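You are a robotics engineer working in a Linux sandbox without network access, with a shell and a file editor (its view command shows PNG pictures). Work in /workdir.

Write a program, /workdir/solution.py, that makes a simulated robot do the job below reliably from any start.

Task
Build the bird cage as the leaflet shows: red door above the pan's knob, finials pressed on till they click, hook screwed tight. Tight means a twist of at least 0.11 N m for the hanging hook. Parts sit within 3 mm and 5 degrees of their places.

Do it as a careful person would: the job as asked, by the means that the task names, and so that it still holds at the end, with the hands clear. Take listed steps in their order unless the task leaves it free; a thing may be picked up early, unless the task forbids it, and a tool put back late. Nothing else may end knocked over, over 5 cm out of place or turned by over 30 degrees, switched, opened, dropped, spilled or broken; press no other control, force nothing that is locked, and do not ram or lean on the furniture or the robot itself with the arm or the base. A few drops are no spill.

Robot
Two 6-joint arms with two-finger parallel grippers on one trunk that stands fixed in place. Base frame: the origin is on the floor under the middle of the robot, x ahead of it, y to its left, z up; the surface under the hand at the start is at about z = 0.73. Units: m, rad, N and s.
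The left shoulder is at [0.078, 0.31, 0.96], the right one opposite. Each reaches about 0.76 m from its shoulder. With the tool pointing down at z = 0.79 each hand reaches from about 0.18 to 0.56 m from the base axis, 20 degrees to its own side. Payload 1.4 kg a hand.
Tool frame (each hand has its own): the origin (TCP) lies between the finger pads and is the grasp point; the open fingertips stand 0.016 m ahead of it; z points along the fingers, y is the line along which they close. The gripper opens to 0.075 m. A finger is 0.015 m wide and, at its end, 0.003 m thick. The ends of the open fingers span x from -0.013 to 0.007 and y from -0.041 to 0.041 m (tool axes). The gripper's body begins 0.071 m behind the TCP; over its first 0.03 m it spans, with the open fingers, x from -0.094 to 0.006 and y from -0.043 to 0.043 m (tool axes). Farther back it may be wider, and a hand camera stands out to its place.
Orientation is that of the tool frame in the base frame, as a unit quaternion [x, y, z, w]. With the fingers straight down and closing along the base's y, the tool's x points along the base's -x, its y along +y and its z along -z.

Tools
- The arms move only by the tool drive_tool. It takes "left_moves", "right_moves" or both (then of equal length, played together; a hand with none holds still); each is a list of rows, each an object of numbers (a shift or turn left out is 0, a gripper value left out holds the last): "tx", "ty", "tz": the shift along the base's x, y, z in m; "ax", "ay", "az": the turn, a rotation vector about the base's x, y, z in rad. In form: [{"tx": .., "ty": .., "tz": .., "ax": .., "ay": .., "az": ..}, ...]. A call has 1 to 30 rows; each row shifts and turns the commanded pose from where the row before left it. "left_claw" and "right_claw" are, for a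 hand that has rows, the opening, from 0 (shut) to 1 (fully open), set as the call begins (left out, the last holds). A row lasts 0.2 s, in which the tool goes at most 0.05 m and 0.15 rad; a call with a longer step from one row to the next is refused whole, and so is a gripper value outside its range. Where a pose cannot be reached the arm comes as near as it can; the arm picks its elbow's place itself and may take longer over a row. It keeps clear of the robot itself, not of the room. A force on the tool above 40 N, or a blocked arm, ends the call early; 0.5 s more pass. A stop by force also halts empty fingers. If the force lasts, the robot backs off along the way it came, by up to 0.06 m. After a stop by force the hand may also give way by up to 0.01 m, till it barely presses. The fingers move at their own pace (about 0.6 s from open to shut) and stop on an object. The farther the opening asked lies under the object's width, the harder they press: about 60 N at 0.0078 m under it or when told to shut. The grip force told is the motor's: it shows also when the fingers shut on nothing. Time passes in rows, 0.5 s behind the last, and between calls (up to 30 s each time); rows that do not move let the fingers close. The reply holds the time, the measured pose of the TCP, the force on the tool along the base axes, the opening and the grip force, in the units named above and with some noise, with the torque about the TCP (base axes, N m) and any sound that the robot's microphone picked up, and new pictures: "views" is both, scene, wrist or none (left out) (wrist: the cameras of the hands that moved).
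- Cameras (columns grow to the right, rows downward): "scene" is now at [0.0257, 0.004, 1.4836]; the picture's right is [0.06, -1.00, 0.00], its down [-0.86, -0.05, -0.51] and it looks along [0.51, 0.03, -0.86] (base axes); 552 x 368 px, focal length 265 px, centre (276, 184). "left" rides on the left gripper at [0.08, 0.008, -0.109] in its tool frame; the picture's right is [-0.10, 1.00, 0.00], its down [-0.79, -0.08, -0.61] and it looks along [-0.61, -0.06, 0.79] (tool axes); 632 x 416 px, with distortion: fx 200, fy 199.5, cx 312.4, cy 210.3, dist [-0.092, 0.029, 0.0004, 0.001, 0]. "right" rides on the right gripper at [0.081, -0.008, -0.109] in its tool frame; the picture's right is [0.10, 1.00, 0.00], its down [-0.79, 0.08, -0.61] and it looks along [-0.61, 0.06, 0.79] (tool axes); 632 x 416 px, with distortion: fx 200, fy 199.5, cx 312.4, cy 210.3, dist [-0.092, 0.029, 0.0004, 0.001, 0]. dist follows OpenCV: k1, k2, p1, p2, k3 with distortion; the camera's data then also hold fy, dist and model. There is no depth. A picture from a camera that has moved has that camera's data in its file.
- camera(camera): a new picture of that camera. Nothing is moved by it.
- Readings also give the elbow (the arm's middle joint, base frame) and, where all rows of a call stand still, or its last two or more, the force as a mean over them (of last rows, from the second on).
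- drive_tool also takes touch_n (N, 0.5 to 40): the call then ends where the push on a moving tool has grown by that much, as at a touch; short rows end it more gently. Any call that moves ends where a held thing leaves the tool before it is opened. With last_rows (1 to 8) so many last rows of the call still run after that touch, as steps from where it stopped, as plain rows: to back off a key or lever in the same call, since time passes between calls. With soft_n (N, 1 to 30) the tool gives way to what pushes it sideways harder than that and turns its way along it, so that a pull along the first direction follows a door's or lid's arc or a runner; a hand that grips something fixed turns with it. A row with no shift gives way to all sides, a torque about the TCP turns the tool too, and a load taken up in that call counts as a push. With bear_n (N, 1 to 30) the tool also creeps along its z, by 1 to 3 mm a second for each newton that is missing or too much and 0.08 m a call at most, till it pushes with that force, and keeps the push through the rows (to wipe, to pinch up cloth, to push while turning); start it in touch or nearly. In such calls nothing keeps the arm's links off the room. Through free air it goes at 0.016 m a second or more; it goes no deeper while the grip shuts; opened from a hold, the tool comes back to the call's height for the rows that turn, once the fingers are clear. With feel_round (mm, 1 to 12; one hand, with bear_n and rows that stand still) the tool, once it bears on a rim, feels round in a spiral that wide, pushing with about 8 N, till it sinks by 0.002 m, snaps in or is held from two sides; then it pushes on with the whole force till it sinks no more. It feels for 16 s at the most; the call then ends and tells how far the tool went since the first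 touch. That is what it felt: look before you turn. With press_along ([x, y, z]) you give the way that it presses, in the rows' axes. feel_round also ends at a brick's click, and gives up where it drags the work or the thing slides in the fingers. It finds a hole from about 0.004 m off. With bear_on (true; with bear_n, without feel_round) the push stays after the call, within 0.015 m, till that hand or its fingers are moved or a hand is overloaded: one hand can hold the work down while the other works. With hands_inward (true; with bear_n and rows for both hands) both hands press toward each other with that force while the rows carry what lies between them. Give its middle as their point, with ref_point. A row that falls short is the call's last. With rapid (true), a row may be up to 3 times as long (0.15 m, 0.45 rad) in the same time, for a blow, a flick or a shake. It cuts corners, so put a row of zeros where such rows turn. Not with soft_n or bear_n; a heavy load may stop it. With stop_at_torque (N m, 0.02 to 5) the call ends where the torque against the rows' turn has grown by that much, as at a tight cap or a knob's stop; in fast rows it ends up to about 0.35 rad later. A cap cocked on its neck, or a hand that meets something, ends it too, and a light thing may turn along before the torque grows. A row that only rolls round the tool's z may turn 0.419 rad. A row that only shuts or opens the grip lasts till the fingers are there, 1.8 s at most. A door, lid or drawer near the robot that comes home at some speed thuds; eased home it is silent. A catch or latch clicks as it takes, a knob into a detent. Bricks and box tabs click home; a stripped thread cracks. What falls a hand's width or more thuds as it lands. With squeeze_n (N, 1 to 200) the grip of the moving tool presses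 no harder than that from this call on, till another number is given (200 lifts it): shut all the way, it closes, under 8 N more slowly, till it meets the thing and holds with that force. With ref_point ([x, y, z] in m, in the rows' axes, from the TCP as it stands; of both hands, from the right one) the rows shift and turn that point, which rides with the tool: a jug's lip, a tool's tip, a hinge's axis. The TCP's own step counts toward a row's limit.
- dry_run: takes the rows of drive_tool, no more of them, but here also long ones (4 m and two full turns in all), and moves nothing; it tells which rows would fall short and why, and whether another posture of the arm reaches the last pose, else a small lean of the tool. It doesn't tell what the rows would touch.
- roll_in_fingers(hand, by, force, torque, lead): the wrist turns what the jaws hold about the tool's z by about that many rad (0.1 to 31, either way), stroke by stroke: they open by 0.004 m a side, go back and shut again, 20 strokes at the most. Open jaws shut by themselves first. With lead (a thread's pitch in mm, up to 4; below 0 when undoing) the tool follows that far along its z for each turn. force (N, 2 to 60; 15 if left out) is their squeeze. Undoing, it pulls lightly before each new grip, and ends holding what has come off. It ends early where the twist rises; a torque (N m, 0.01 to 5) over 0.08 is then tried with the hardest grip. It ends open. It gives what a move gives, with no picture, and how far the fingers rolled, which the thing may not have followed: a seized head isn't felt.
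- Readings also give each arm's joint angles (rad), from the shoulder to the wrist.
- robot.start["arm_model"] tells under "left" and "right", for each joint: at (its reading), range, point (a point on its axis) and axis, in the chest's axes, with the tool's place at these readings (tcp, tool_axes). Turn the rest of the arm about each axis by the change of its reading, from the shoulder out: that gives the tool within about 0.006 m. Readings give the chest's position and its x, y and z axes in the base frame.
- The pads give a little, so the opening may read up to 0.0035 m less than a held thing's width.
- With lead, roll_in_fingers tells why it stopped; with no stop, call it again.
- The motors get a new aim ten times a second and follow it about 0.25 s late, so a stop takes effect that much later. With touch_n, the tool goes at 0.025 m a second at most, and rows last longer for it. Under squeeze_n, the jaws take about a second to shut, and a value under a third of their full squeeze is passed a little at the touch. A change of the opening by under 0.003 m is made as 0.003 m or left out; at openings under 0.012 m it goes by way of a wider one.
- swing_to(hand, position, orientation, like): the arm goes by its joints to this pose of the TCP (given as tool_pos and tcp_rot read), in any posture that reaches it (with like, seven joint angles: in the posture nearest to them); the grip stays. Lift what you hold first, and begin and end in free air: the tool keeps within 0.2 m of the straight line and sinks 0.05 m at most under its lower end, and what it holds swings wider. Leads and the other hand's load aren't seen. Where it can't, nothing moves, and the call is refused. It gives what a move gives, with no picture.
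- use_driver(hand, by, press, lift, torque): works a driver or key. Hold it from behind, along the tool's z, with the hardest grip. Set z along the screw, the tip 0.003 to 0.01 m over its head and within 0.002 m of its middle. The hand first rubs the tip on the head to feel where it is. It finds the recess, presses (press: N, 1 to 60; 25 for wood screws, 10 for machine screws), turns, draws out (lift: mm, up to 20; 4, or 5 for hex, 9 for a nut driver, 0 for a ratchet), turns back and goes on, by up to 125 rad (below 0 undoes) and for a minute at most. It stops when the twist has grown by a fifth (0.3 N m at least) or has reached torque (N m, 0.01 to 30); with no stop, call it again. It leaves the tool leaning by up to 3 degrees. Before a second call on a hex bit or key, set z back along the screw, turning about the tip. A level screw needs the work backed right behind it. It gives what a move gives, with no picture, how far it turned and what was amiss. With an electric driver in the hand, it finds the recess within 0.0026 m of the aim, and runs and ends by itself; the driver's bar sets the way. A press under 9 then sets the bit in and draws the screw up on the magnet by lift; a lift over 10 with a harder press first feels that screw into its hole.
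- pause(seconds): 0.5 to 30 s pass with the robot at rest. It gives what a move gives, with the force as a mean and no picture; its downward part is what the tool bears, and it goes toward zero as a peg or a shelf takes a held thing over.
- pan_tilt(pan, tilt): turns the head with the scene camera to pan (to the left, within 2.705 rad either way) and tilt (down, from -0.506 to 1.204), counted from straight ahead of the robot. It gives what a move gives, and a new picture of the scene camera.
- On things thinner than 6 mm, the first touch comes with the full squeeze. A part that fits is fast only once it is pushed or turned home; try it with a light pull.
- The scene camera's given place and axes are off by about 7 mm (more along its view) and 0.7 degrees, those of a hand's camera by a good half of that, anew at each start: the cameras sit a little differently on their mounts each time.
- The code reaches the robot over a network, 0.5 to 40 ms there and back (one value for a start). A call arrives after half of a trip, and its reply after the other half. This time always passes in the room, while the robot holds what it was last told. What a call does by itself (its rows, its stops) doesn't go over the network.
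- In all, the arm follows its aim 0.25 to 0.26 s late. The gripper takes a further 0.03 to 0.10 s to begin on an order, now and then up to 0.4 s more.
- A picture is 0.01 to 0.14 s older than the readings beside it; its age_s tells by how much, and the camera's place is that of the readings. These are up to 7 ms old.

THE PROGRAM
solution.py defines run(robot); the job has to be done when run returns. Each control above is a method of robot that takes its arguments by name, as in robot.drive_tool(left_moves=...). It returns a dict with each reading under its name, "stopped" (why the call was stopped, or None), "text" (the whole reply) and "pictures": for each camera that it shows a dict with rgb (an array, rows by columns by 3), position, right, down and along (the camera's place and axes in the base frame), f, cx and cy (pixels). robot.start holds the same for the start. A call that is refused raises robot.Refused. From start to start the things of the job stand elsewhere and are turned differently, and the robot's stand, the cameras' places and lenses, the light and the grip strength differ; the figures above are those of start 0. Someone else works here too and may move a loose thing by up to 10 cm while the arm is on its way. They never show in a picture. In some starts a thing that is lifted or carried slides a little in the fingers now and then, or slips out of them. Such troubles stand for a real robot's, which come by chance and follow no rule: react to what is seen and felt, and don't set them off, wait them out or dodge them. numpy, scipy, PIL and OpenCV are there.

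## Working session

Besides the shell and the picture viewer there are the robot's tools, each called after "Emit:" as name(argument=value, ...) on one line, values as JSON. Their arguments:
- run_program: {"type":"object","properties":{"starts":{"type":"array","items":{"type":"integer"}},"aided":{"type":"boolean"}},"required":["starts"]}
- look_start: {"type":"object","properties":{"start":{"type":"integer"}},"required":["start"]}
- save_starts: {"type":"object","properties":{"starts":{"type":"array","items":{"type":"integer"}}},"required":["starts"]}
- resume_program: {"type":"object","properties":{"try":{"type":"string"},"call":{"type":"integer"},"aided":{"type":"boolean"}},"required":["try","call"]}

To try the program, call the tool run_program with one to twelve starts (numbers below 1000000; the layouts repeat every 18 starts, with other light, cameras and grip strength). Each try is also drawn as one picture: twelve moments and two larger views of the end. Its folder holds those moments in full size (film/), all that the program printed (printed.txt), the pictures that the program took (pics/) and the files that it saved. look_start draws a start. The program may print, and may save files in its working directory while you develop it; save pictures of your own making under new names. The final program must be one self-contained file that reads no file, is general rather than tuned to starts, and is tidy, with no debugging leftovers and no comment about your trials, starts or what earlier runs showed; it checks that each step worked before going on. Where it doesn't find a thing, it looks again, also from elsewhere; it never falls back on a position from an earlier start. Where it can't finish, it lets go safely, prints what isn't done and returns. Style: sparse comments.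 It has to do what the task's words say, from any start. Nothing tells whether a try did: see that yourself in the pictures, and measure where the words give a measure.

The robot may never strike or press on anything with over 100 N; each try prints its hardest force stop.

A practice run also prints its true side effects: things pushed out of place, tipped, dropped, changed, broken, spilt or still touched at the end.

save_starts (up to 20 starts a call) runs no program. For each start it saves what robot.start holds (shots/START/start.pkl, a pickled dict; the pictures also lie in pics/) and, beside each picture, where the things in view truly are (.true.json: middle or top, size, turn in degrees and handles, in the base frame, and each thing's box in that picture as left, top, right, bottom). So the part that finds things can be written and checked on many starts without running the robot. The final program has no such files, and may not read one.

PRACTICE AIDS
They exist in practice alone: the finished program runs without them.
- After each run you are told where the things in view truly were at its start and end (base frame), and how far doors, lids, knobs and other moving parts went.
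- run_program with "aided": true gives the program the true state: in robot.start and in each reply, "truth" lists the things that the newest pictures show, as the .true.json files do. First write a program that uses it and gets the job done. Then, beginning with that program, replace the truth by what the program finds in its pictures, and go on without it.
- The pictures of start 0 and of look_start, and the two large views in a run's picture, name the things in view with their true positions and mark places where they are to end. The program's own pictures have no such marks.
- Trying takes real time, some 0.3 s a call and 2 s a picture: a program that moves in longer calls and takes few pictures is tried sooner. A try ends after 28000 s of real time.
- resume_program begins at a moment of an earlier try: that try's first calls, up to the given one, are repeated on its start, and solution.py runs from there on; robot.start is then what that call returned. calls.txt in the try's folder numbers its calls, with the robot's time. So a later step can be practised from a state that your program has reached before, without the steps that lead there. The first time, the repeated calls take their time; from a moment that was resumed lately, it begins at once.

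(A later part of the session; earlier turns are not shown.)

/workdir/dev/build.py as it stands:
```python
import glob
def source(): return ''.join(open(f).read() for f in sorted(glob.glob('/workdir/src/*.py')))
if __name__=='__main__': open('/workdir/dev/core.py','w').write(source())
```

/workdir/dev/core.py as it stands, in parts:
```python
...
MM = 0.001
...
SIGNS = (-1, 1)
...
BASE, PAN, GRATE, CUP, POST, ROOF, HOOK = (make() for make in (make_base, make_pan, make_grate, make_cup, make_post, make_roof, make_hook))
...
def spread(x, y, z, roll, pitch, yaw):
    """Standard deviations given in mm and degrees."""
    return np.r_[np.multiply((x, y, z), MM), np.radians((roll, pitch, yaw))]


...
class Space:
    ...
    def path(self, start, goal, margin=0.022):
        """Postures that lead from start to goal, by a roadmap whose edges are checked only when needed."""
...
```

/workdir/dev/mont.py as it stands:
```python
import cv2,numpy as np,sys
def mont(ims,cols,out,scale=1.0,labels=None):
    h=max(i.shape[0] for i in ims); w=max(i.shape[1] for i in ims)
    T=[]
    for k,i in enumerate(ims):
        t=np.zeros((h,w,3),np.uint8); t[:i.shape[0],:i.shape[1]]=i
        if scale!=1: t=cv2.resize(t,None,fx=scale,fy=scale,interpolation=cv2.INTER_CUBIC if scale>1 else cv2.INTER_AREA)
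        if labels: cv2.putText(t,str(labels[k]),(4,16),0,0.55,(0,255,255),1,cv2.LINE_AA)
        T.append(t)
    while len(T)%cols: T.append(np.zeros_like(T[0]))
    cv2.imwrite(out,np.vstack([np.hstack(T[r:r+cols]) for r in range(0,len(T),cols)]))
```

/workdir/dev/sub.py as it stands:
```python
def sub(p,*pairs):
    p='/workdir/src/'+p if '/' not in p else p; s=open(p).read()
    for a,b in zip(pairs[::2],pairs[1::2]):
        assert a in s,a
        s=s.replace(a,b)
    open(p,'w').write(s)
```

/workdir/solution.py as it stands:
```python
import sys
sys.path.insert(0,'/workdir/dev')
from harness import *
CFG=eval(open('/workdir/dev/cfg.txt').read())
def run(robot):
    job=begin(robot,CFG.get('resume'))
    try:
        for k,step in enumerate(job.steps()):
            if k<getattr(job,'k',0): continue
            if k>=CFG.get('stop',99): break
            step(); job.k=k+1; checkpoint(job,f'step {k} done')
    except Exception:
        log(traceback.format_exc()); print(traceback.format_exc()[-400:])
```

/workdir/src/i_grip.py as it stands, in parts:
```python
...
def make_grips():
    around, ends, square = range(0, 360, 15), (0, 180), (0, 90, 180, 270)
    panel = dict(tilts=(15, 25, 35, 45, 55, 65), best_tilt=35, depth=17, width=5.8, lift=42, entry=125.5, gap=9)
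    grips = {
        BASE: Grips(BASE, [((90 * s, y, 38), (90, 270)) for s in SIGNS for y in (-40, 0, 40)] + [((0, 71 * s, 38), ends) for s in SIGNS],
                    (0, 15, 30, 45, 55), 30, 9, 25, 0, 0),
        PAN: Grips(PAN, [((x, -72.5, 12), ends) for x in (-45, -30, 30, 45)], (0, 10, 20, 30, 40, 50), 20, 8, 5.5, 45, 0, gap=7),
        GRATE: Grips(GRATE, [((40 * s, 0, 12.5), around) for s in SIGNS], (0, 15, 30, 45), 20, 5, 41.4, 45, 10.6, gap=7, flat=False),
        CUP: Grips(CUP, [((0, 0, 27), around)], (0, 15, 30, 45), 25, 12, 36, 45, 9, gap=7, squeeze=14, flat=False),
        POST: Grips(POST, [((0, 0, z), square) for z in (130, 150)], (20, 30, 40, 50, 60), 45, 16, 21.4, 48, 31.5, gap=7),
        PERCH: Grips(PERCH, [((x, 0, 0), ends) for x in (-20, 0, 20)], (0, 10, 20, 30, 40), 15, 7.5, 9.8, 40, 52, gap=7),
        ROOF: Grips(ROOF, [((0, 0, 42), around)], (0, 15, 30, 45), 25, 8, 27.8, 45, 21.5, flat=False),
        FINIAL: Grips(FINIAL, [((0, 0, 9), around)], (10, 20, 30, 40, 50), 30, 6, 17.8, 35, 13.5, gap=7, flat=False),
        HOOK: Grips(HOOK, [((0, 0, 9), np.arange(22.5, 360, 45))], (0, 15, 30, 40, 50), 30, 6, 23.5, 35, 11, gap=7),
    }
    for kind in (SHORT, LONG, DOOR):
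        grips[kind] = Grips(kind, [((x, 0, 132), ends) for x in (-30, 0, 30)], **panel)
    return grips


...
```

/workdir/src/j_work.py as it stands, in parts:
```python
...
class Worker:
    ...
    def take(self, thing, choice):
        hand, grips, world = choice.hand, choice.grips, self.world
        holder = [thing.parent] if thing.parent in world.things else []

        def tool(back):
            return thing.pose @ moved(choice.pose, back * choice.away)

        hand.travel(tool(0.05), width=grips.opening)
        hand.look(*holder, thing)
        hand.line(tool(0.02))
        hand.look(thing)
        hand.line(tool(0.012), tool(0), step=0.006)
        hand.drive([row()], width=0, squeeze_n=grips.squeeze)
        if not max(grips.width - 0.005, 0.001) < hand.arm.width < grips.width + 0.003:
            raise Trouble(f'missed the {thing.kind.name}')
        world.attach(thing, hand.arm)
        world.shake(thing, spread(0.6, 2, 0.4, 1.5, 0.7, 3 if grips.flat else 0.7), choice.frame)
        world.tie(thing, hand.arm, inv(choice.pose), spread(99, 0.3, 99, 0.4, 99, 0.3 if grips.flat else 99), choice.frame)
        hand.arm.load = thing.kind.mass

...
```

View /workdir/start0/pics/000_scene.png

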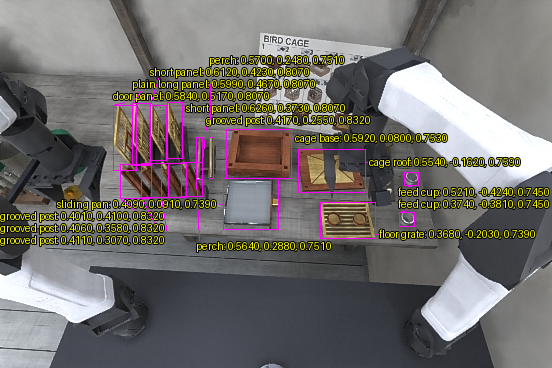

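```bash
cd /workdir && ls runs runs/008_start22 v && cat runs/008_start22/trace.txt | cut -c1-260 | tail -45; cat dev/sub.py dev/ov.py dev/t.py
```

```text
runs:
002_start1
003_start1
004_start1
005_start1
006_start1
006_start4
007_start18
007_start19
007_start20
007_start21
007_start22
007_start24
007_start25
008_start22

runs/008_start22:
calls.txt
ck
film
film.png
ov
pics
printed.txt
solution.py
trace.txt

v:
a.png
all0.png
all1.png
b.png
leaf.png
ref.png
s1.png
[25] see left inn 0.3 0.12 pan:0.74/213 [-0.1  0.  -0.2 -0.1  0.1 -0. ] base:0.91/178 [ 0.2  0.2 -0.   0.  -0.  -0. ]
[25] pan off [-0.8 -2.2 -0.6 -0.1  0.1 -0.2] [0.5 0.6 0.5 0.2 0.2 0.2]
[26] drive_tool l 2  t 52.6 F [-0.3, -0.4, -1.2] w 4.4
[27] see left inn 0.4 0.05 pan:0.73/212 [-0.1 -0.  -0.1 -0.1  0.  -0. ] base:0.89/193 [ 0.   0.1 -0.   0.   0.  -0. ]
[27] pan off [-0.9 -0.1 -0.3 -0.1 -0.2  0.1] [0.5 0.6 0.4 0.2 0.2 0.2]
[28] drive_tool l 9 {'touch_n': 6} t 55.1 F [-0.7, 0.4, -1.0] w 4.4
[29] see left inn 0.4 0.08 pan:0.63/139 [-0.   0.  -0.1 -0.   0.  -0. ] base:0.81/267 [ 0.1  0.1 -0.   0.  -0.  -0. ]
[29] pan off [-0.3  0.7  3.4 -0.1 -0.1  0.1]
[30] drive_tool l 17 {'touch_n': 6} t 59.2 F [-0.9, 0.9, -0.7] w 4.4
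[31] see left inn 1.0 0.15 pan:0.49/122 [ 0.  -0.  -0.1 -0.   0.  -0. ] base:0.85/355 [ 0.2  0.2  0.  -0.  -0.  -0. ]
[31] pan off [ 0.4 -0.3  2.2 -0.   0.2  0. ]
[32] drive_tool l 1 {'left_claw': 0.26} t 60.4 F [0.2, 0.2, 0.6] w 19.5
[33] drive_tool l 6  t 62.1 F [-0.4, -0.5, -0.1] w 19.5
[34] see left inn 0.9 0.07 base:0.90/423 [-0.2 -0.2  0.   0.  -0.   0. ] pan:0.68/171 [ 0.1  0.6  0.1  0.  -0.1 -0.2]
[34] == checkpoint step 1 done real 64
[35] drive_tool l 4 {'left_claw': 0.0} t 63.8 F [0.1, 1.1, 0.5] w 0.0
[36] see left inn 1.2 0.28 base:0.85/373 [-0.  -0.1  0.  -0.  -0.   0. ] pan:0.65/282 [ 0.3  0.   0.1 -0.   0.1  0.1]
[37] drive_tool l 7  t 66.0 F [-0.3, 0.3, -0.1] w 0.0
[38] drive_tool l 14 {'touch_n': 6} t 69.4 F [-1.3, -1.3, 1.4] w 0.0
[38] push 0.010731256625163874 0.04843693447060618 True [44.6 -1.3  1.9]
[39] drive_tool l 6  t 71.1 F [0.2, -0.4, 0.1] w 0.0
[40] see left inn 0.8 0.09 base:0.81/362 [ 0.3 -0.4  0.  -0.  -0.  -0.1] pan:0.70/198 [1.1 0.4 0.3 0.  0.  0.2]
[40] pan off [1.1 0.4 0.3 0.  0.  0.2] [0.6 0.5 0.3 0.2 0.2 0.3]
[40] == checkpoint step 2 done real 72
[40] work poses [(np.float64(0.68), [0.36, 0.0], -90), (np.float64(0.67), [0.38, 0.0], -90), (np.float64(0.65), [0.4, 0.08], -75), (np.float64(0.61), [0.44, 0.06], -75)]
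[41] drive_tool l 18 {'left_claw': 0.55} t 77.1 F [-0.7, -0.9, 0.1] w 41.4
[42] see left inn 1.4 0.39 base:0.90/414 [-0.6 -0.   0.  -0.  -0.   0. ]
[43] drive_tool l 4  t 78.8 F [-1.2, -1.0, 0.1] w 41.4
[44] see left inn 0.3 0.07 base:0.80/428 [-0.2 -0.1 -0.  -0.  -0.  -0. ]
[45] drive_tool l 5  t 80.6 F [0.6, 0.0, -0.5] w 41.4
[46] drive_tool l 1 {'squeeze_n': 200, 'left_claw': 0.0} t 81.5 F [-2.5, 0.8, -0.8] w 32.5
[46] Traceback (most recent call last):
  File "solution.py", line 11, in run
    step(); job.k=k+1; checkpoint(job,f'step {k} done')
    ~~~~^^
  File "/workdir/dev/core.py", line 1656, in bring_base_near
    if self.room_for(BASE, poses, skip) > 0.006 and self.slide_base(route):
                                                    ~~~~~~~~~~~~~~~^^^^^^^
  File "/workdir/dev/core.py", line 1628, in slide_base
    self.take(base, choice)
    ~~~~~~~~~^^^^^^^^^^^^^^
  File "/workdir/dev/core.py", line 1544, in take
    raise Trouble(f'missed the {thing.kind.name}')
core.Trouble: missed the base

def sub(p,*pairs):
    p='/workdir/src/'+p if '/' not in p else p; s=open(p).read()
    for a,b in zip(pairs[::2],pairs[1::2]):
        assert a in s,a
        s=s.replace(a,b)
    open(p,'w').write(s)
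import sys,glob,cv2; sys.path.insert(0,'/workdir/dev')
from mont import mont
d=sorted(glob.glob(f'/workdir/runs/{sys.argv[1]}*'))[0]; idx=eval(sys.argv[2]); cols=int(sys.argv[3]); sc=float(sys.argv[4]); c=eval(sys.argv[5]) if len(sys.argv)>5 else (0,900,0,1300)
idx=[i for i in idx if glob.glob(f'{d}/ov/{i}.jpg')]
mont([cv2.imread(f'{d}/ov/{i}.jpg')[c[0]:c[1],c[2]:c[3]] for i in idx],cols,'/workdir/v/a.png',sc,idx)
import sys,pickle,time,json,glob,os
sys.path.insert(0,'/workdir/dev')
import build
open('/workdir/dev/core.py','w').write(build.source())
from core import *
from mont import mont
np.set_printoptions(suppress=True,linewidth=200,precision=2)
NAMES={'cage base':BASE,'sliding pan':PAN,'floor grate':GRATE,'cage roof':ROOF,'feed cup':CUP,'grooved post':POST,'door panel':DOOR,'plain long panel':LONG,'short panel':SHORT,'perch':PERCH}
def truth_parts(truth):
    P=[]
    for t in truth:
        k=NAMES.get(t['name']); c=np.array(t['centre']); R=rz(t['yaw']); z0=t['foot_top_z'][0]
        if k is None: continue
        M=pose(R,[*c[:2],z0])
        if k is PAN: M=M@shift(0,.0122,0.001)
        if k is SHORT: M=M@shift(0,-.006,0)
        if k is PERCH: M=pose(R@rz(90),c)
        P.append((k,M))
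    return P
def shot(s):
    st=pickle.load(open(f'/workdir/shots/{s}/start.pkl','rb'))
    T={}
    for f in glob.glob(f'/workdir/shots/{s}/pics/*.true.json'):
        for t in json.load(open(f))['things']: T[t['name'],tuple(t['centre'])]=t
    return st,truth_parts(T.values())
def draw(w,pic,raw,S=2,spacing=3):
    im=cv2.resize(raw[:,:,::-1],None,fx=S,fy=S,interpolation=cv2.INTER_CUBIC)
    im=(255*(im/255.)**0.8).astype(np.uint8)
    if w is not None:
        o=w.outline(pic,spacing)
        if len(o.uv):
            o.scan(4); a=o.agree(np.zeros(len(o.uv)))
            for uv,g in zip(o.uv,a):
                cv2.circle(im,tuple(np.round(((uv+.5)*S-.5)*8).astype(int)),5,(0,255,0) if g>.5 else (255,0,255),-1,cv2.LINE_AA,3)
    return im if pic.camera=='scene' else im[::-1,::-1].copy()
```

```bash
cd /workdir && cat > /tmp/e.py <<'E'
import sys; sys.path.insert(0,'/workdir/dev')
from sub import sub
sub('i_grip.py',"[((90 * s, y, 38), (90, 270)) for s in SIGNS for y in (-40, 0, 40)] + [((0, 71 * s, 38), ends) for s in SIGNS],\n                    (0, 15, 30, 45, 55), 30, 9, 25, 0, 0),",
"[((90 * s, y, 42), (90, 270)) for s in SIGNS for y in (-40, 0, 40)] + [((0, 71 * s, 36), ends) for s in SIGNS],\n                    (0, 15, 30, 45, 55), 30, 5, 25, 0, 0),")
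sub('j_work.py',"""        if not max(grips.width - 0.005, 0.001) < hand.arm.width < grips.width + 0.003:
""","""        extra = hand.arm.width - grips.width
        if not max(-0.005, 0.001 - grips.width) < extra < (0.009 if thing.kind is BASE else 0.003):
""","spread(99, 0.3, 99, 0.4,","spread(99, max(0.3, extra / MM), 99, 0.4,")
E
python3 /tmp/e.py && python3 dev/build.py && echo "dict(stop=11,resume=('008_start22',40))" > dev/cfg.txt && sed -n 38,44p runs/008_start22/calls.txt | cut -c1-150
```

```text
38 69.4 s drive_tool
39 71.1 s drive_tool
40 71.1 s camera
41 77.1 s drive_tool
42 77.1 s camera
43 78.8 s drive_tool
44 78.8 s camera
```

Emit:
resume_program(try="008_start22", call=40, aided=true)

```text
start 22: the program ran to its end; ended at 220 s after 66 calls; force stops 0; side effects: cage grate is still touched; cage cup1 is still touched; picture: runs/009_start22/film.png
truly, at the start (base frame, m): cage base middle [0.544, 0.032, 0.753], turned -90.0 degrees; sliding pan middle [0.356, 0.019, 0.739], turned -1.0 degrees; floor grate middle [0.343, -0.203, 0.739], turned 78.0 degrees; feed cup middle [0.492, -0.453, 0.745], turned 63.0 degrees; feed cup middle [0.326, -0.435, 0.745], turned -89.0 degrees; grooved post middle [0.32, 0.407, 0.832], turned -98.0 degrees; grooved post middle [0.313, 0.356, 0.832], turned -98.0 degrees; grooved post middle [0.306, 0.304, 0.832], turned -98.0 degrees; grooved post middle [0.3, 0.253, 0.832], turned -98.0 degrees; door panel middle [0.574, 0.471, 0.807], turned -1.0 degrees; plain long panel middle [0.573, 0.419, 0.807], turned -1.0 degrees; short panel middle [0.572, 0.373, 0.807], turned -1.0 degrees; short panel middle [0.571, 0.321, 0.807], turned -1.0 degrees; perch middle [0.588, 0.231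, 0.751], turned -113.0 degrees; perch middle [0.572, 0.194, 0.751], turned -113.0 degrees; cage roof middle [0.546, -0.223, 0.759], turned -81.0 degrees
truly, at the end (base frame, m): cage base middle [0.381, 0.013, 0.753], turned -86.0 degrees; sliding pan middle [0.342, 0.012, 0.747], turned -87.0 degrees; floor grate middle [0.385, 0.018, 0.785], turned 92.0 degrees; feed cup middle [0.492, -0.453, 0.745], turned 63.0 degrees; feed cup middle [0.384, 0.058, 0.802], turned 14.0 degrees; grooved post middle [0.32, 0.407, 0.832], turned -98.0 degrees; grooved post middle [0.313, 0.356, 0.832], turned -98.0 degrees; grooved post middle [0.306, 0.304, 0.832], turned -98.0 degrees; grooved post middle [0.3, 0.253, 0.832], turned -98.0 degrees; door panel middle [0.574, 0.471, 0.807], turned -1.0 degrees; plain long panel middle [0.573, 0.419, 0.807], turned -1.0 degrees; short panel middle [0.572, 0.373, 0.807], turned -1.0 degrees; short panel middle [0.571, 0.321, 0.807], turned -1.0 degrees; perch middle [0.588, 0.231, 0.751], turned -113.0 degrees; perch middle [0.572, 0.194, 0.751], turned -113.0 degrees; cage roof middle [0.546, -0.223, 0.759], turned -81.0 degrees
s': rows[k:k + 30]}, views='none', **options)
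  File "/workdir/dev/harness.py", line 35, in call
    S['n']+=1; r=_call(self,name,**k); S['time']=r.get('time_s',S['time'])
                 ~~~~~^^^^^^^^^^^^^^^
  File "/workdir/dev/core.py", line 1210, in call
    raise Trouble(f'{name} was refused: {refusal}')
core.Trouble: drive_tool was refused: row 1 steps farther than a row can; nothing moved
```

```bash
cd /workdir && cut -c1-250 runs/009_start22/trace.txt
```

```text
[40] work poses [(np.float64(0.68), [0.36, 0.0], -90), (np.float64(0.67), [0.38, 0.0], -90), (np.float64(0.65), [0.4, 0.08], -75), (np.float64(0.61), [0.44, 0.06], -75)]
[41] drive_tool l 18 {'left_claw': 0.55} t 77.2 F [-0.6, 0.3, -0.2] w 41.4
[42] see left inn 1.7 0.37 base:0.91/412 [-0.6  0.   0.   0.  -0.   0.1]
[43] drive_tool l 4  t 79.0 F [0.0, -0.5, 0.1] w 41.4
[44] see left inn 0.3 0.02 base:0.82/426 [-0.1 -0.  -0.  -0.  -0.  -0. ]
[45] drive_tool l 5  t 80.8 F [-0.2, -0.1, 0.3] w 41.4
[46] drive_tool l 1 {'squeeze_n': 200, 'left_claw': 0.0} t 81.8 F [-1.4, 0.1, 0.2] w 25.4
[47] drive_tool l 25  t 87.3 F [1.7, 0.6, 0.2] w 25.6
[48] drive_tool l 1 {'left_claw': 0.55} t 88.6 F [1.3, 0.5, 3.0] w 40.5
[49] see left inn 1.2 0.43 base:0.87/415 [-1.   1.2 -0.   0.  -0.   0.5]
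[50] drive_tool l 6  t 90.8 F [0.2, 0.3, 0.1] w 40.5
[51] see left inn 0.7 0.20 base:0.91/398 [-0.3 -0.  -0.   0.  -0.   0.1]
[51] slid True [-10.2  15.7   0.3  -0.1  -0.    2.8]
[51] == checkpoint step 3 done real 58
[51] fit grate right 0.16 tilt 15 [-40.    0.   12.5]
[52] drive_tool l 17  t 95.3 F [-0.7, -0.2, -1.6] w 40.5
[53] drive_tool r 15 {'right_claw': 0.74} t 98.9 F [0.4, -0.4, 0.1] w 55.0
[54] see right inn 3.0 1.34 grate:0.87/552 [-0.4 -0.   0.  -0.  -0.   0. ]
[55] drive_tool r 4  t 100.6 F [1.2, 0.0, 0.1] w 55.0
[56] see right inn 1.3 0.11 grate:0.79/575 [-0.3  0.2  0.  -0.  -0.  -0. ]
[57] drive_tool r 6  t 102.7 F [-0.5, -0.1, -0.3] w 55.0
[58] drive_tool r 1 {'squeeze_n': 200, 'right_claw': 0.0} t 103.6 F [0.1, -1.0, 1.4] w 38.6
[59] drive_tool r 7  t 105.5 F [-0.4, -0.6, -0.3] w 38.6
[60] see right inn 0.8 0.23 grate:0.83/551 [ 0.2 -0.1 -0.3  0.  -0.1 -0.2]
[61] drive_tool r 12  t 109.0 F [-0.5, 0.0, -0.6] w 38.6
[62] see right inn 1.8 0.61 grate:0.64/553 [ 0.1  0.1 -0.2  0.   0.   0. ] base:0.69/335 [ 0.2 -0.1 -0.   0.   0.1  0. ]
[63] drive_tool r 3  t 110.6 F [0.2, -0.2, -1.1] w 38.6
[64] see right inn 0.5 0.14 grate:0.57/548 [ 0.1 -0.  -0.1 -0.   0.  -0. ] base:0.73/312 [ 0.2 -0.1  0.   0.   0.   0. ]
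[64] == checkpoint hover real 78
[64] hover [-0.4  1.3 16.5  0.1 -0.5 -0.4] [0.3 0.3 0.4 0.2 0.2 0.2]
[65] drive_tool r 6 {'touch_n': 4} t 112.8 F [0.6, -0.6, 0.2] w 38.6 stopped in row 6 (right hand): the force on the tool changed by as much as was asked; the commanded pose now lies on the row's line, as far along as the tool got
[66] see right inn 1.0 0.14 grate:0.55/472 [ 0.1 -0.  -0.1 -0.  -0.   0. ] base:0.83/321 [0.  0.1 0.  0.  0.  0. ]
[66] down [ 0.1 -0.4  4.   0.3 -0.2  0.1]
[67] drive_tool r 2  t 114.1 F [-0.4, 0.4, -0.5] w 38.6
[68] see right inn 0.3 0.11 grate:0.54/555 [ 0.1 -0.  -0.  -0.  -0.  -0. ] base:0.75/325 [ 0. -0.  0.  0.  0.  0.]
[68] hover [ 0.1 -0.6 13.7  0.1 -0.3  0.1] [0.3 0.3 0.3 0.2 0.2 0.1]
[69] drive_tool r 6 {'touch_n': 4} t 116.2 F [0.7, 0.2, -0.1] w 38.6 stopped in row 5 (right hand): the force on the tool changed by as much as was asked; the commanded pose now lies on the row's line, as far along as the tool got
[70] see right inn 0.3 0.05 grate:0.50/554 [ 0.1 -0.  -0.  -0.  -0.   0. ] base:0.73/329 [-0. -0.  0.  0.  0.  0.]
[70] down [-1.7  1.  12.4  0.5  0.1  0.2]
[71] drive_tool r 3 {'bear_n': 8, 'feel_round': 4, 'press_along': [0, 0, -1]} t 133.9 F [-1.9, 0.7, 8.5] w 38.6 the right tool went since the first touch: [0.001, 0.0009, -0.0026]
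[72] see right inn 1.2 0.20 grate:0.43/544 [ 0.  -0.   0.  -0.1  0.   0. ] base:0.68/352 [ 0.  0. -0.  0.  0.  0.]
[72] felt [-3.   4.  10.8  2.5  1.7 -1.4]
[73] drive_tool r 2  t 135.2 F [0.9, 0.9, 4.6] w 38.6
[74] see right inn 0.2 0.11 grate:0.47/549 [ 0.  -0.   0.  -0.1 -0.   0. ] base:0.70/352 [-0.  0.  0.  0.  0.  0.]
[74] hover [-3.1  5.3 12.1  4.   3.1 -2.2] [0.2 0.3 0.3 0.2 0.1 0.1]
[75] drive_tool r 7 {'touch_n': 4} t 137.1 F [0.6, -0.1, -0.3] w 38.6 stopped in row 4 (right hand): the force on the tool changed by as much as was asked; the commanded pose now lies on the row's line, as far along as the tool got
[76] see right inn 0.6 0.15 grate:0.50/554 [ 0.   0.  -0.  -0.1  0.   0.1] base:0.71/358 [ 0. -0.  0.  0.  0.  0.]
[76] down [-2.7  4.9 12.1  0.9  0.9 -1.4]
[77] drive_tool r 3 {'bear_n': 8, 'feel_round': 4, 'press_along': [0, 0, -1]} t 154.9 F [-1.8, -1.0, 8.4] w 38.6 the right tool went since the first touch: [0.0007, 0.0, -0.0017]
[78] see right inn 0.8 0.11 grate:0.44/549 [ 0.  -0.   0.  -0.1  0.   0. ] base:0.68/360 [0. 0. 0. 0. 0. 0.]
[78] felt [-2.4  6.   9.8  2.8  0.4 -1.6]
[79] drive_tool r 2  t 156.2 F [0.7, -0.3, 4.9] w 38.6
[80] see right inn 0.6 0.11 grate:0.45/534 [ 0.  -0.   0.  -0.1 -0.   0. ] base:0.68/359 [-0.  0.  0.  0.  0.  0.]
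[80] hover [-2.6  6.2 10.1  3.7  0.9 -1.6] [0.2 0.3 0.3 0.2 0.1 0.1]
[81] drive_tool r 7 {'touch_n': 4} t 157.9 F [-0.3, -0.2, -0.6] w 38.6 stopped in row 4 (right hand): the force on the tool changed by as much as was asked; the commanded pose now lies on the row's line, as far along as the tool got
[82] see right inn 1.1 0.19 grate:0.47/547 [ 0.  -0.   0.  -0.1 -0.   0. ] base:0.68/356 [-0.1  0.   0.   0.   0.   0. ]
[82] down [-1.6  5.9 10.3  2.3 -0.2 -0.6]
[83] drive_tool r 3 {'bear_n': 8, 'feel_round': 4, 'press_along': [0, 0, -1]} t 175.7 F [-0.3, -0.6, 8.2] w 38.6 the right tool went since the first touch: [0.0006, 0.0003, -0.0015]
[84] see right inn 0.8 0.10 grate:0.42/532 [ 0. -0.  0. -0.  0.  0.] base:0.66/366 [-0.  0.  0.  0.  0.  0.]
[84] felt [-2.4  7.3  9.3  4.   0.8 -1. ]
[85] drive_tool r 2  t 177.0 F [0.7, 0.2, 3.5] w 38.6
[86] see right inn 0.2 0.06 grate:0.47/545 [ 0.  -0.   0.1 -0.  -0.   0. ] base:0.66/368 [-0. -0.  0.  0.  0.  0.]
[87] drive_tool r 1 {'right_claw': 0.74} t 178.3 F [0.8, -0.3, 2.4] w 55.6
[88] drive_tool r 6  t 180.1 F [0.1, 0.1, 0.0] w 55.6
[89] see right inn 0.7 0.17 base:0.75/316 [-0.   0.1  0.   0.  -0.   0. ] grate:0.53/508 [ 2.2  3.5  1.1  3.1  1.7 -0.2]
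[89] seated [-4.7  4.1 11.7  1.4  0.4 -1.4] [0.6 0.4 0.6 0.5 0.4 0.3]
[89] == checkpoint step 4 done real 165
[89] fit cup right 0.09 tilt 30 [ 0.  0. 27.]
[90] drive_tool r 22 {'right_claw': 0.67} t 185.7 F [-0.2, 0.2, -0.1] w 49.8
[91] see right inn 1.6 0.93 cup:0.77/56 [-1.1 -0.1  0.  -0.  -0.   0. ]
[92] drive_tool r 4  t 187.1 F [-0.7, 0.1, 0.7] w 49.8
[93] see right inn 0.5 0.26 cup:0.79/68 [-0.3  0.1  0.  -0.  -0.  -0. ]
[94] drive_tool r 5  t 188.8 F [-0.3, 0.9, -1.0] w 49.8
[95] drive_tool r 1 {'squeeze_n': 14, 'right_claw': 0.0} t 190.6 F [-0.5, 0.5, 3.1] w 34.7
[96] drive_tool r 7  t 192.5 F [-0.2, 0.0, -0.4] w 34.4
[97] see right inn 0.4 0.10 cup:0.62/69 [ 0.3 -0.4 -0.2  0.  -0.  -0. ]
[98] drive_tool r 21  t 197.6 F [0.1, 0.1, -0.8] w 34.4
[99] see right inn 2.9 0.43 cup:0.68/54 [ 0.1 -0.1  0.  -0.1 -0.   0. ] base:0.64/218 [ 0.3 -0.5  0.  -0.   0.  -0. ]
[100] drive_tool r 3  t 199.2 F [0.7, -0.2, 1.6] w 34.4
[101] see right inn 1.0 0.15 cup:0.61/52 [0.  0.  0.1 0.1 0.  0. ] base:0.64/211 [-0.  -0.1 -0.  -0.  -0.  -0. ]
[101] == checkpoint hover real 184
[101] hover [-1.7  3.9 21.7  0.9  0.6 -0.1] [0.5 0.7 0.5 0.5 0.4 0.7]
[102] drive_tool r 8 {'touch_n': 4} t 201.2 F [0.9, 0.7, 1.0] w 34.2 stopped in row 5 (right hand): the force on the tool changed by as much as was asked; the commanded pose now lies on the row's line, as far along as the tool got
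[103] see right inn 0.7 0.08 cup:0.61/50 [-0.4  1.2  0.8  2.7  2.   0.2] base:0.65/205 [-0.1 -0.1 -0.  -0.  -0.  -0. ]
[103] down [-2.6  5.  21.2 -0.6 -1.9 -0. ]
[104] drive_tool r 3 {'bear_n': 8, 'feel_round': 4, 'press_along': [0, 0, -1]} t 219.7 F [0.7, 0.2, 6.4] w 34.0 the right tool went since the first touch: [0.0005, 0.0009, -0.0008]
[105] see right inn 1.3 0.27 cup:0.51/44 [-0.1  0.4 -0.1  0.8  0.3  0.1] base:0.62/183 [-0.  -0.5 -0.  -0.   0.  -0.1]
[105] felt [-7.6  8.7 14.7  4.8  4.4  0.1]
[106] Traceback (most recent call last):
  File "/workdir/dev/core.py", line 1208, in call
    self.reply = getattr(self.robot, name)(**arguments)
                 ~~~~~~~~~~~~~~~~~~~~~~~~~^^^^^^^^^^^^^
           ~~~~~~~~~~~~^^
Refused: row 1 steps farther than a row can; nothing moved

During handling of the above exception, another exception occurred:

Traceback (most recent call last):
  File "solution.py", line 11, in run
    step(); job.k=k+1; checkpoint(job,f'step {k} done')
    ~~~~^^
  File "/workdir/dev/core.py", line 1757, in <lambda>
    yield lambda seat=seat: self.fit(min((t for t in self.world.of_kind(kind) if not t.seated), key=lambda t: abs(t.pose[1, 3])), seat)
                            ~~~~~~~~^^^^^^^^^^^^^^^^^^^^^^^^^^^^^^^^^^^^^^^^^^^^^^^^^^^^^^^^^^^^^^^^^^^^^^^^^^^^^^^^^^^^^^^^^^^^^^^^^^^
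  File "/workdir/dev/core.py", line 1747, in fit
    hand.line(moved(hand.pose, (entry + 0.006 - off[2]) * UP))
    ~~~~~~~~~^^^^^^^^^^^^^^^^^^^^^^^^^^^^^^^^^^^^^^^^^^^^^^^^^
  File "/workdir/dev/core.py", line 1284, in line
    return self.follow(Q, **options)
           ~~~~~~~~~~~^^^^^^^^^^^^^^
  File "/workdir/dev/core.py", line 1252, in follow
    done = self.drive(rows + [row()], **options)
  File "/workdir/dev/core.py", line 1238, in drive
    reply = self.rig.call('drive_tool', **{self.side + '_moves': rows[k:k + 30]}, views='none', **options)
  File "/workdir/dev/harness.py", line 35, in call
    S['n']+=1; r=_call(self,name,**k); S['time']=r.get('time_s',S['time'])
                 ~~~~~^^^^^^^^^^^^^^^
  File "/workdir/dev/core.py", line 1210, in call
    raise Trouble(f'{name} was refused: {refusal}')
core.Trouble: drive_tool was refused: row 1 steps farther than a row can; nothing moved
```

```bash
cd /workdir && cat dev/fric.py dev/fric2.py; ls runs/005_start1 runs/006_start1; cat runs/006_start1/solution.py | head -80
```

```text
import sys,pickle; sys.path.insert(0,'/workdir/dev')
from kin0 import *
import cv2
np.set_printoptions(suppress=True,linewidth=170,precision=1)
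W=np.full((1300,1700,3),255,np.uint8)
for r,(run,h) in enumerate([(a,b) for a in ('runs/006_start1','runs/006_start4') for b in ('left','right')]):
    L=pickle.load(open(run+'/log.pkl','rb')); out=pickle.load(open(run+'/out.pkl','rb'))
    k=Kin(L[0][2],h)
    QC=np.array([k.ik(d[h][0]) for t,d in out]); Q=np.array([d[h][2] for t,d in out]); E=(QC-Q)*1000
    P=np.array([(k.fk(d[h][2])-d[h][1])[:3,3] for t,d in out])*1000
    print(run,h,'fk-pos',P.mean(0),P.std(0),np.diff(P,axis=0).std(0))
    for j in range(6):
        y0=50+ (j*2+r%2)*105; x0=20+(r//2)*840
        cv2.line(W,(x0,y0),(x0+800,y0),(200,200,200)); cv2.line(W,(x0,y0-20),(x0+800,y0-20),(230,230,230)); cv2.line(W,(x0,y0+20),(x0+800,y0+20),(230,230,230))
        cv2.putText(W,f'{h[0]}{j}',(x0,y0-25),0,.5,(0,0,0))
        for i in range(1,len(E)):
            c=(0,0,255) if QC[i,j]>QC[i-1,j] else (255,0,0)
            cv2.circle(W,(x0+6*i,int(y0-2*E[i,j])),2,c,-1)
cv2.imwrite('v/a.png',W)
import sys,pickle; sys.path.insert(0,'/workdir/dev')
from kin0 import *
from scipy.optimize import least_squares
np.set_printoptions(suppress=True,linewidth=170,precision=2)
for run,h in [(a,b) for a in ('runs/006_start1','runs/006_start4') for b in ('left','right')]:
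    L=pickle.load(open(run+'/log.pkl','rb')); out=pickle.load(open(run+'/out.pkl','rb'))
    k=Kin(L[0][2],h)
    QC=np.array([k.ik(d[h][0]) for t,d in out]); Q=np.array([d[h][2] for t,d in out])
    tags=np.array([t[:4] for t,d in out])
    def resid(dd):
        s=np.zeros(6); R=[]
        for i in range(len(Q)):
            if i: s=np.clip(s+(Q[i]-Q[i-1])/.002,-1,1)
            A=k.fk(Q[i]+s*dd); B=k.fk(QC[i])
            R.append(np.r_[(A-B)[:3,3]*1000,Rot.from_matrix(A[:3,:3]@B[:3,:3].T).as_rotvec()*1000])
        return np.array(R)
    f=lambda dd:((lambda R:(R[1:]-.7*R[:-1]))(resid(dd))*[1,1,1,.5,.5,.5]).ravel()
    dd=least_squares(f,np.full(6,.004),x_scale=.001,loss='soft_l1').x; R=resid(dd); R0=resid(0*dd)
    print(run,h,'deadband',dd*1000)
    for t in ('ramp','rand'):
        m=tags==t; m1=m[1:]&m[:-1]; X=R-R[m].mean(0)
        a=(X[1:][m1]*X[:-1][m1]).sum(0)/(X[:-1][m1]**2).sum(0)
        print('  ',t,'raw sd',R0[m].std(0),'mean',R[m].mean(0),'sd',R[m].std(0),'ar',a,'innov',(X[1:]-a*X[:-1])[m1].std(0))
print(np.c_[R,tags=='ramp'][:45])
runs/005_start1:
calls.txt
film
film.png
log.pkl
pics
printed.txt
solution.py

runs/006_start1:
calls.txt
film
film.png
log.pkl
out.pkl
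pics
printed.txt
solution.py
import sys,time; sys.path.insert(0,'/workdir/dev')
from ex import *
def run(robot):
    r=R(robot); K={h:Kin(robot.start,h) for h in ('left','right')}
    cmd={h:r.pose(h) for h in K}; out=[]
    def go(Q,tag,zeros=1):
        rows={}; n=1
        for h in K:
            A,B=cmd[h],K[h].fk(Q[h]); n=max(n,int(np.linalg.norm((B-A)[:3,3])/.035)+1,int(np.linalg.norm(Rot.from_matrix(B[:3,:3]@A[:3,:3].T).as_rotvec())/.11)+1)
        for h in K:
            A,B=cmd[h],K[h].fk(Q[h]); d=np.r_[(B-A)[:3,3],Rot.from_matrix(B[:3,:3]@A[:3,:3].T).as_rotvec()]
            rows[h+'_moves']=[dict(zip(['tx','ty','tz','ax','ay','az'],map(float,d/n)))]*n+[{}]*zeros; cmd[h]=B
        o=r.call('drive_tool',**rows,views='none')
        out.append((tag,{h:(cmd[h].copy(),r.pose(h),np.array(o[h+'_joint angles'])[J],o[h+'_force'],o[h+'_torque']) for h in K}))
        if o['stopped'] or 'reach' in o['text']: print(tag,o['text'])
    rng=np.random.default_rng(0)
    for i,(az,tl,p) in enumerate(((0,20,(.40,.2,1.0)),(-30,35,(.55,.17,1.03)),(10,10,(.28,.25,1.0)))):
        Q0={'left':K['left'].ik(T(rz(az)@ry(-tl)@DOWN,p)),'right':K['right'].ik(T(rz(-az)@ry(-tl)@DOWN,(p[0],-p[1],p[2]-.14)))}
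        print(Q0)
        go(Q0,'to')
        s=rng.choice([-1,1],6)
        for a in [.04,.02,.03]+list(np.arange(.026,-.011,-.003))+list(np.arange(-.007,.03,.003)):
            go({h:Q0[h]+s*a for h in K},'ramp%d'%i)
        for k in range(14):
            d=rng.normal(size=6)*.025
            go({h:Q0[h]+d for h in K},'rand%d'%i,zeros=k%2*2)
    pickle.dump(out,open('out.pkl','wb')); r.save()
```

```bash
cd /workdir && python3 dev/ov.py 009 "[64,66,70,89]" 2 0.75 "(100,832,200,1100)"
```

```text
(no output)
```

View /workdir/v/a.png

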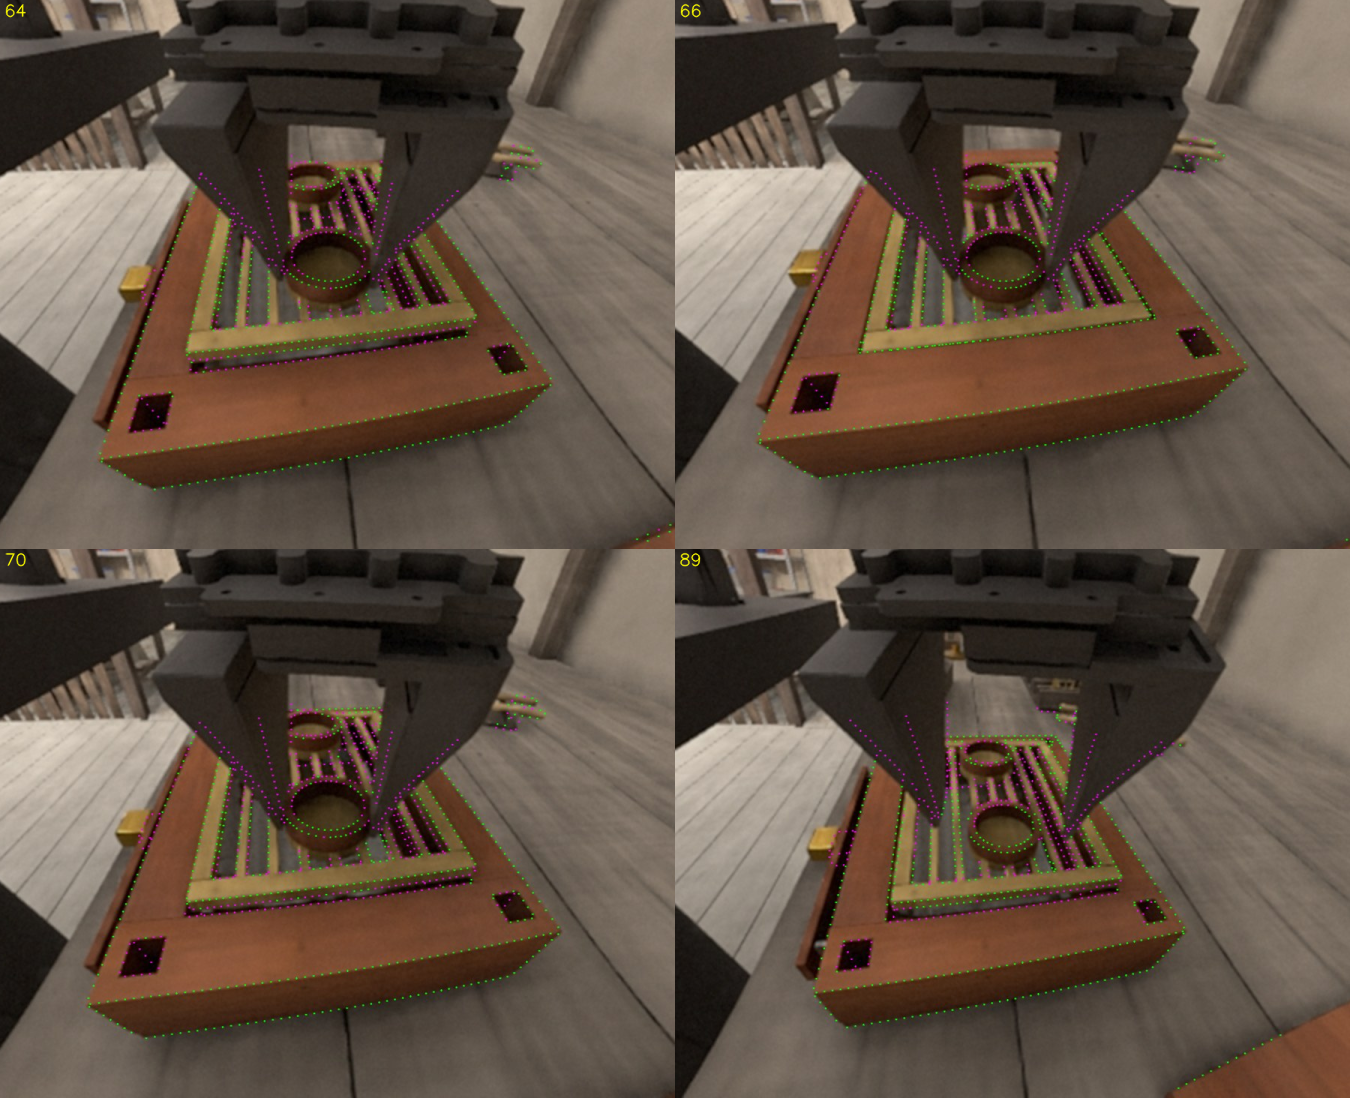

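```bash
cd /workdir && python3 dev/fric2.py
```

```text
runs/006_start1 left deadband [2.57 4.61 3.19 2.46 4.58 3.03]
   ramp raw sd [0.9  1.6  2.58 4.33 8.06 6.03] mean [-0.32 -0.28  0.09  0.15  0.4   1.84] sd [0.84 1.07 1.67 2.81 4.9  3.2 ] ar [0.54 0.67 0.52 0.34 0.19 0.05] innov [0.7  0.8  1.43 2.61 4.83 3.23]
   rand raw sd [1.48 1.62 1.9  5.07 6.87 4.77] mean [-0.83 -0.93 -0.51 -0.12  1.95  1.15] sd [1.2  1.19 1.43 2.83 5.09 2.77] ar [0.01 0.67 0.18 0.15 0.22 0.44] innov [1.24 0.86 1.46 2.86 5.11 2.29]
runs/006_start1 right deadband [2.71 5.28 3.84 2.71 2.71 2.83]
   ramp raw sd [1.71 1.27 2.69 3.81 8.53 5.44] mean [-0.89 -0.15  0.31  0.59 -0.33 -1.23] sd [0.96 0.72 1.58 3.11 5.02 2.98] ar [0.24 0.49 0.52 0.12 0.33 0.3 ] innov [0.94 0.62 1.37 3.13 4.82 2.9 ]
   rand raw sd [2.16 1.36 2.88 4.52 9.35 4.41] mean [-0.92 -0.89  0.09  0.29  0.89 -1.6 ] sd [1.52 0.81 1.8  2.57 5.18 2.66] ar [ 0.13 -0.02 -0.13 -0.05 -0.27 -0.14] innov [1.56 0.83 1.78 2.44 5.17 2.39]
runs/006_start4 left deadband [2.24 4.22 3.92 3.2  4.35 2.51]
   ramp raw sd [1.03 1.13 2.47 4.97 8.86 5.17] mean [-1.51  0.45  0.58 -0.92 -0.31  1.76] sd [0.77 0.67 1.53 3.33 5.4  2.57] ar [0.55 0.4  0.3  0.34 0.45 0.15] innov [0.62 0.6  1.42 3.12 4.81 2.58]
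   rand raw sd [1.2  1.38 2.51 6.04 7.65 4.33] mean [-1.46  0.1   0.11 -1.31  0.8   1.38] sd [0.79 0.98 1.48 2.73 4.28 2.54] ar [-0.    0.32 -0.25 -0.06 -0.31 -0.03] innov [0.8  0.94 1.43 2.8  4.18 2.62]
runs/006_start4 right deadband [3.18 4.9  4.2  2.6  4.07 3.78]
   ramp raw sd [1.62 1.25 2.65 4.34 8.45 5.72] mean [-1.01 -0.09  0.75  1.41  1.51 -0.88] sd [1.13 0.72 1.2  2.8  4.48 3.08] ar [0.38 0.37 0.35 0.1  0.23 0.21] innov [1.02 0.65 1.13 2.81 4.3  3.  ]
   rand raw sd [1.87 1.63 2.61 5.59 7.96 4.72] mean [-1.11 -0.11  0.37  1.75  2.3   0.36] sd [0.95 1.1  1.4  2.55 4.29 2.37] ar [ 0.01  0.46  0.35 -0.19 -0.06  0.12] innov [0.96 0.97 1.34 2.56 4.43 2.3 ]
[[  1.75   0.34   3.28   7.87  -1.04   3.04   0.  ]
 [ -1.05  -0.12  -0.35  -1.42   4.17  -5.02   1.  ]
 [ -0.35  -0.22  -0.18   2.96   5.08   0.82   1.  ]
 [  2.9    0.55   3.27  -1.57  -7.31  -2.9    1.  ]
 [  0.33  -0.23   0.85  -2.69   4.14   0.94   1.  ]
 [ -0.18  -0.77  -0.8   -0.91   7.43  -6.42   1.  ]
 [ -0.43  -0.35  -1.76  -0.92   9.6   -4.16   1.  ]
 [ -0.07   0.64   0.71   1.53   4.27  -0.89   1.  ]
 [  1.59   0.01   3.04   4.67  -6.52  -2.93   1.  ]
 [  0.25   0.74   1.96   3.57  -3.13   3.23   1.  ]
 [ -0.87  -0.61   0.5   -2.91   0.63  -3.73   1.  ]
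 [ -1.04   0.19   1.64  -0.82   2.43  -0.83   1.  ]
 [ -1.52  -0.22   0.69   0.68   6.13  -0.91   1.  ]
 [ -0.26  -0.37   1.53   2.31  -2.37  -2.22   1.  ]
 [ -1.    -0.11   1.31   3.62   1.89  -0.29   1.  ]
 [ -1.43  -0.43   0.67   3.59   6.64  -5.04   1.  ]
 [ -0.62   0.6    2.13   5.44   0.2    0.14   1.  ]
 [ -0.64  -0.92   3.01   3.76  -0.52  -6.69   1.  ]
 [  0.58  -1.01   2.58   2.98  -2.01 -12.8    1.  ]
 [ -1.12  -0.12   1.16   5.22  -1.54   1.3    1.  ]
 [ -1.18  -0.36   0.21   1.77   2.33  -1.     1.  ]
 [ -0.81   0.1    1.23   0.36   0.55  -2.8    1.  ]
 [ -1.69   0.89   0.29   2.66   4.83   3.58   1.  ]
 [ -1.47  -0.17   0.6    0.93   4.    -2.22   1.  ]
 [ -1.08   0.52   0.69  -2.2    3.37   3.93   1.  ]
 [ -2.69   0.26  -0.24   2.6    6.05   4.74   1.  ]
 [ -2.2    0.34   0.77   0.83   4.26   2.91   1.  ]
 [ -2.37  -0.13   0.31  -0.09   6.88  -1.25   1.  ]
 [ -1.6   -0.19   0.19  -1.63   5.56   1.3    1.  ]
 [ -2.58   0.71   0.24   3.19   6.13   3.79   1.  ]
 [ -1.4   -1.33  -0.59   3.61   4.52   2.61   0.  ]
 [ -0.85  -2.61   1.19  -0.45   3.75  -0.97   0.  ]
 [  1.26  -1.64   1.78   4.34  -8.04   2.97   0.  ]
 [ -2.26  -1.41   0.13  -0.21   3.75  -0.     0.  ]
 [ -1.29  -0.11   3.23   5.25  -3.6    2.08   0.  ]
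 [ -0.3   -1.05   2.46   0.69  -2.72   0.87   0.  ]
 [ -1.51  -0.15  -0.36   0.58   1.32  -0.14   0.  ]
 [  0.07  -0.46   1.02   1.32  -2.27   5.84   0.  ]
 [ -1.18  -1.24  -0.86   2.77   7.44   6.02   0.  ]
 [ -0.89   0.71  -0.23  -0.25   1.78   1.83   0.  ]
 [ -0.68  -0.89   0.6    2.58   5.81   0.42   0.  ]
 [ -0.34  -0.29  -1.38  -0.84   9.46   0.42   0.  ]
 [ -0.34  -0.21   0.43   5.23   2.08  -3.26   0.  ]
 [  0.36   1.68   3.45   5.47  -6.92   0.17   0.  ]
 [ -1.38  -0.47  -0.46   4.28  -4.47  -1.42   0.  ]]
```

```bash
cd /workdir && python3 dev/ov.py 009 "[62,64,66,68,70,72,74,76,78,82,84,86]" 6 0.9 "(300,720,270,520)" && cp v/a.png v/b.png && python3 dev/ov.py 009 "[42,44,49,51]" 2 0.6 "(100,832,100,1200)"
```

```text
(no output)
```

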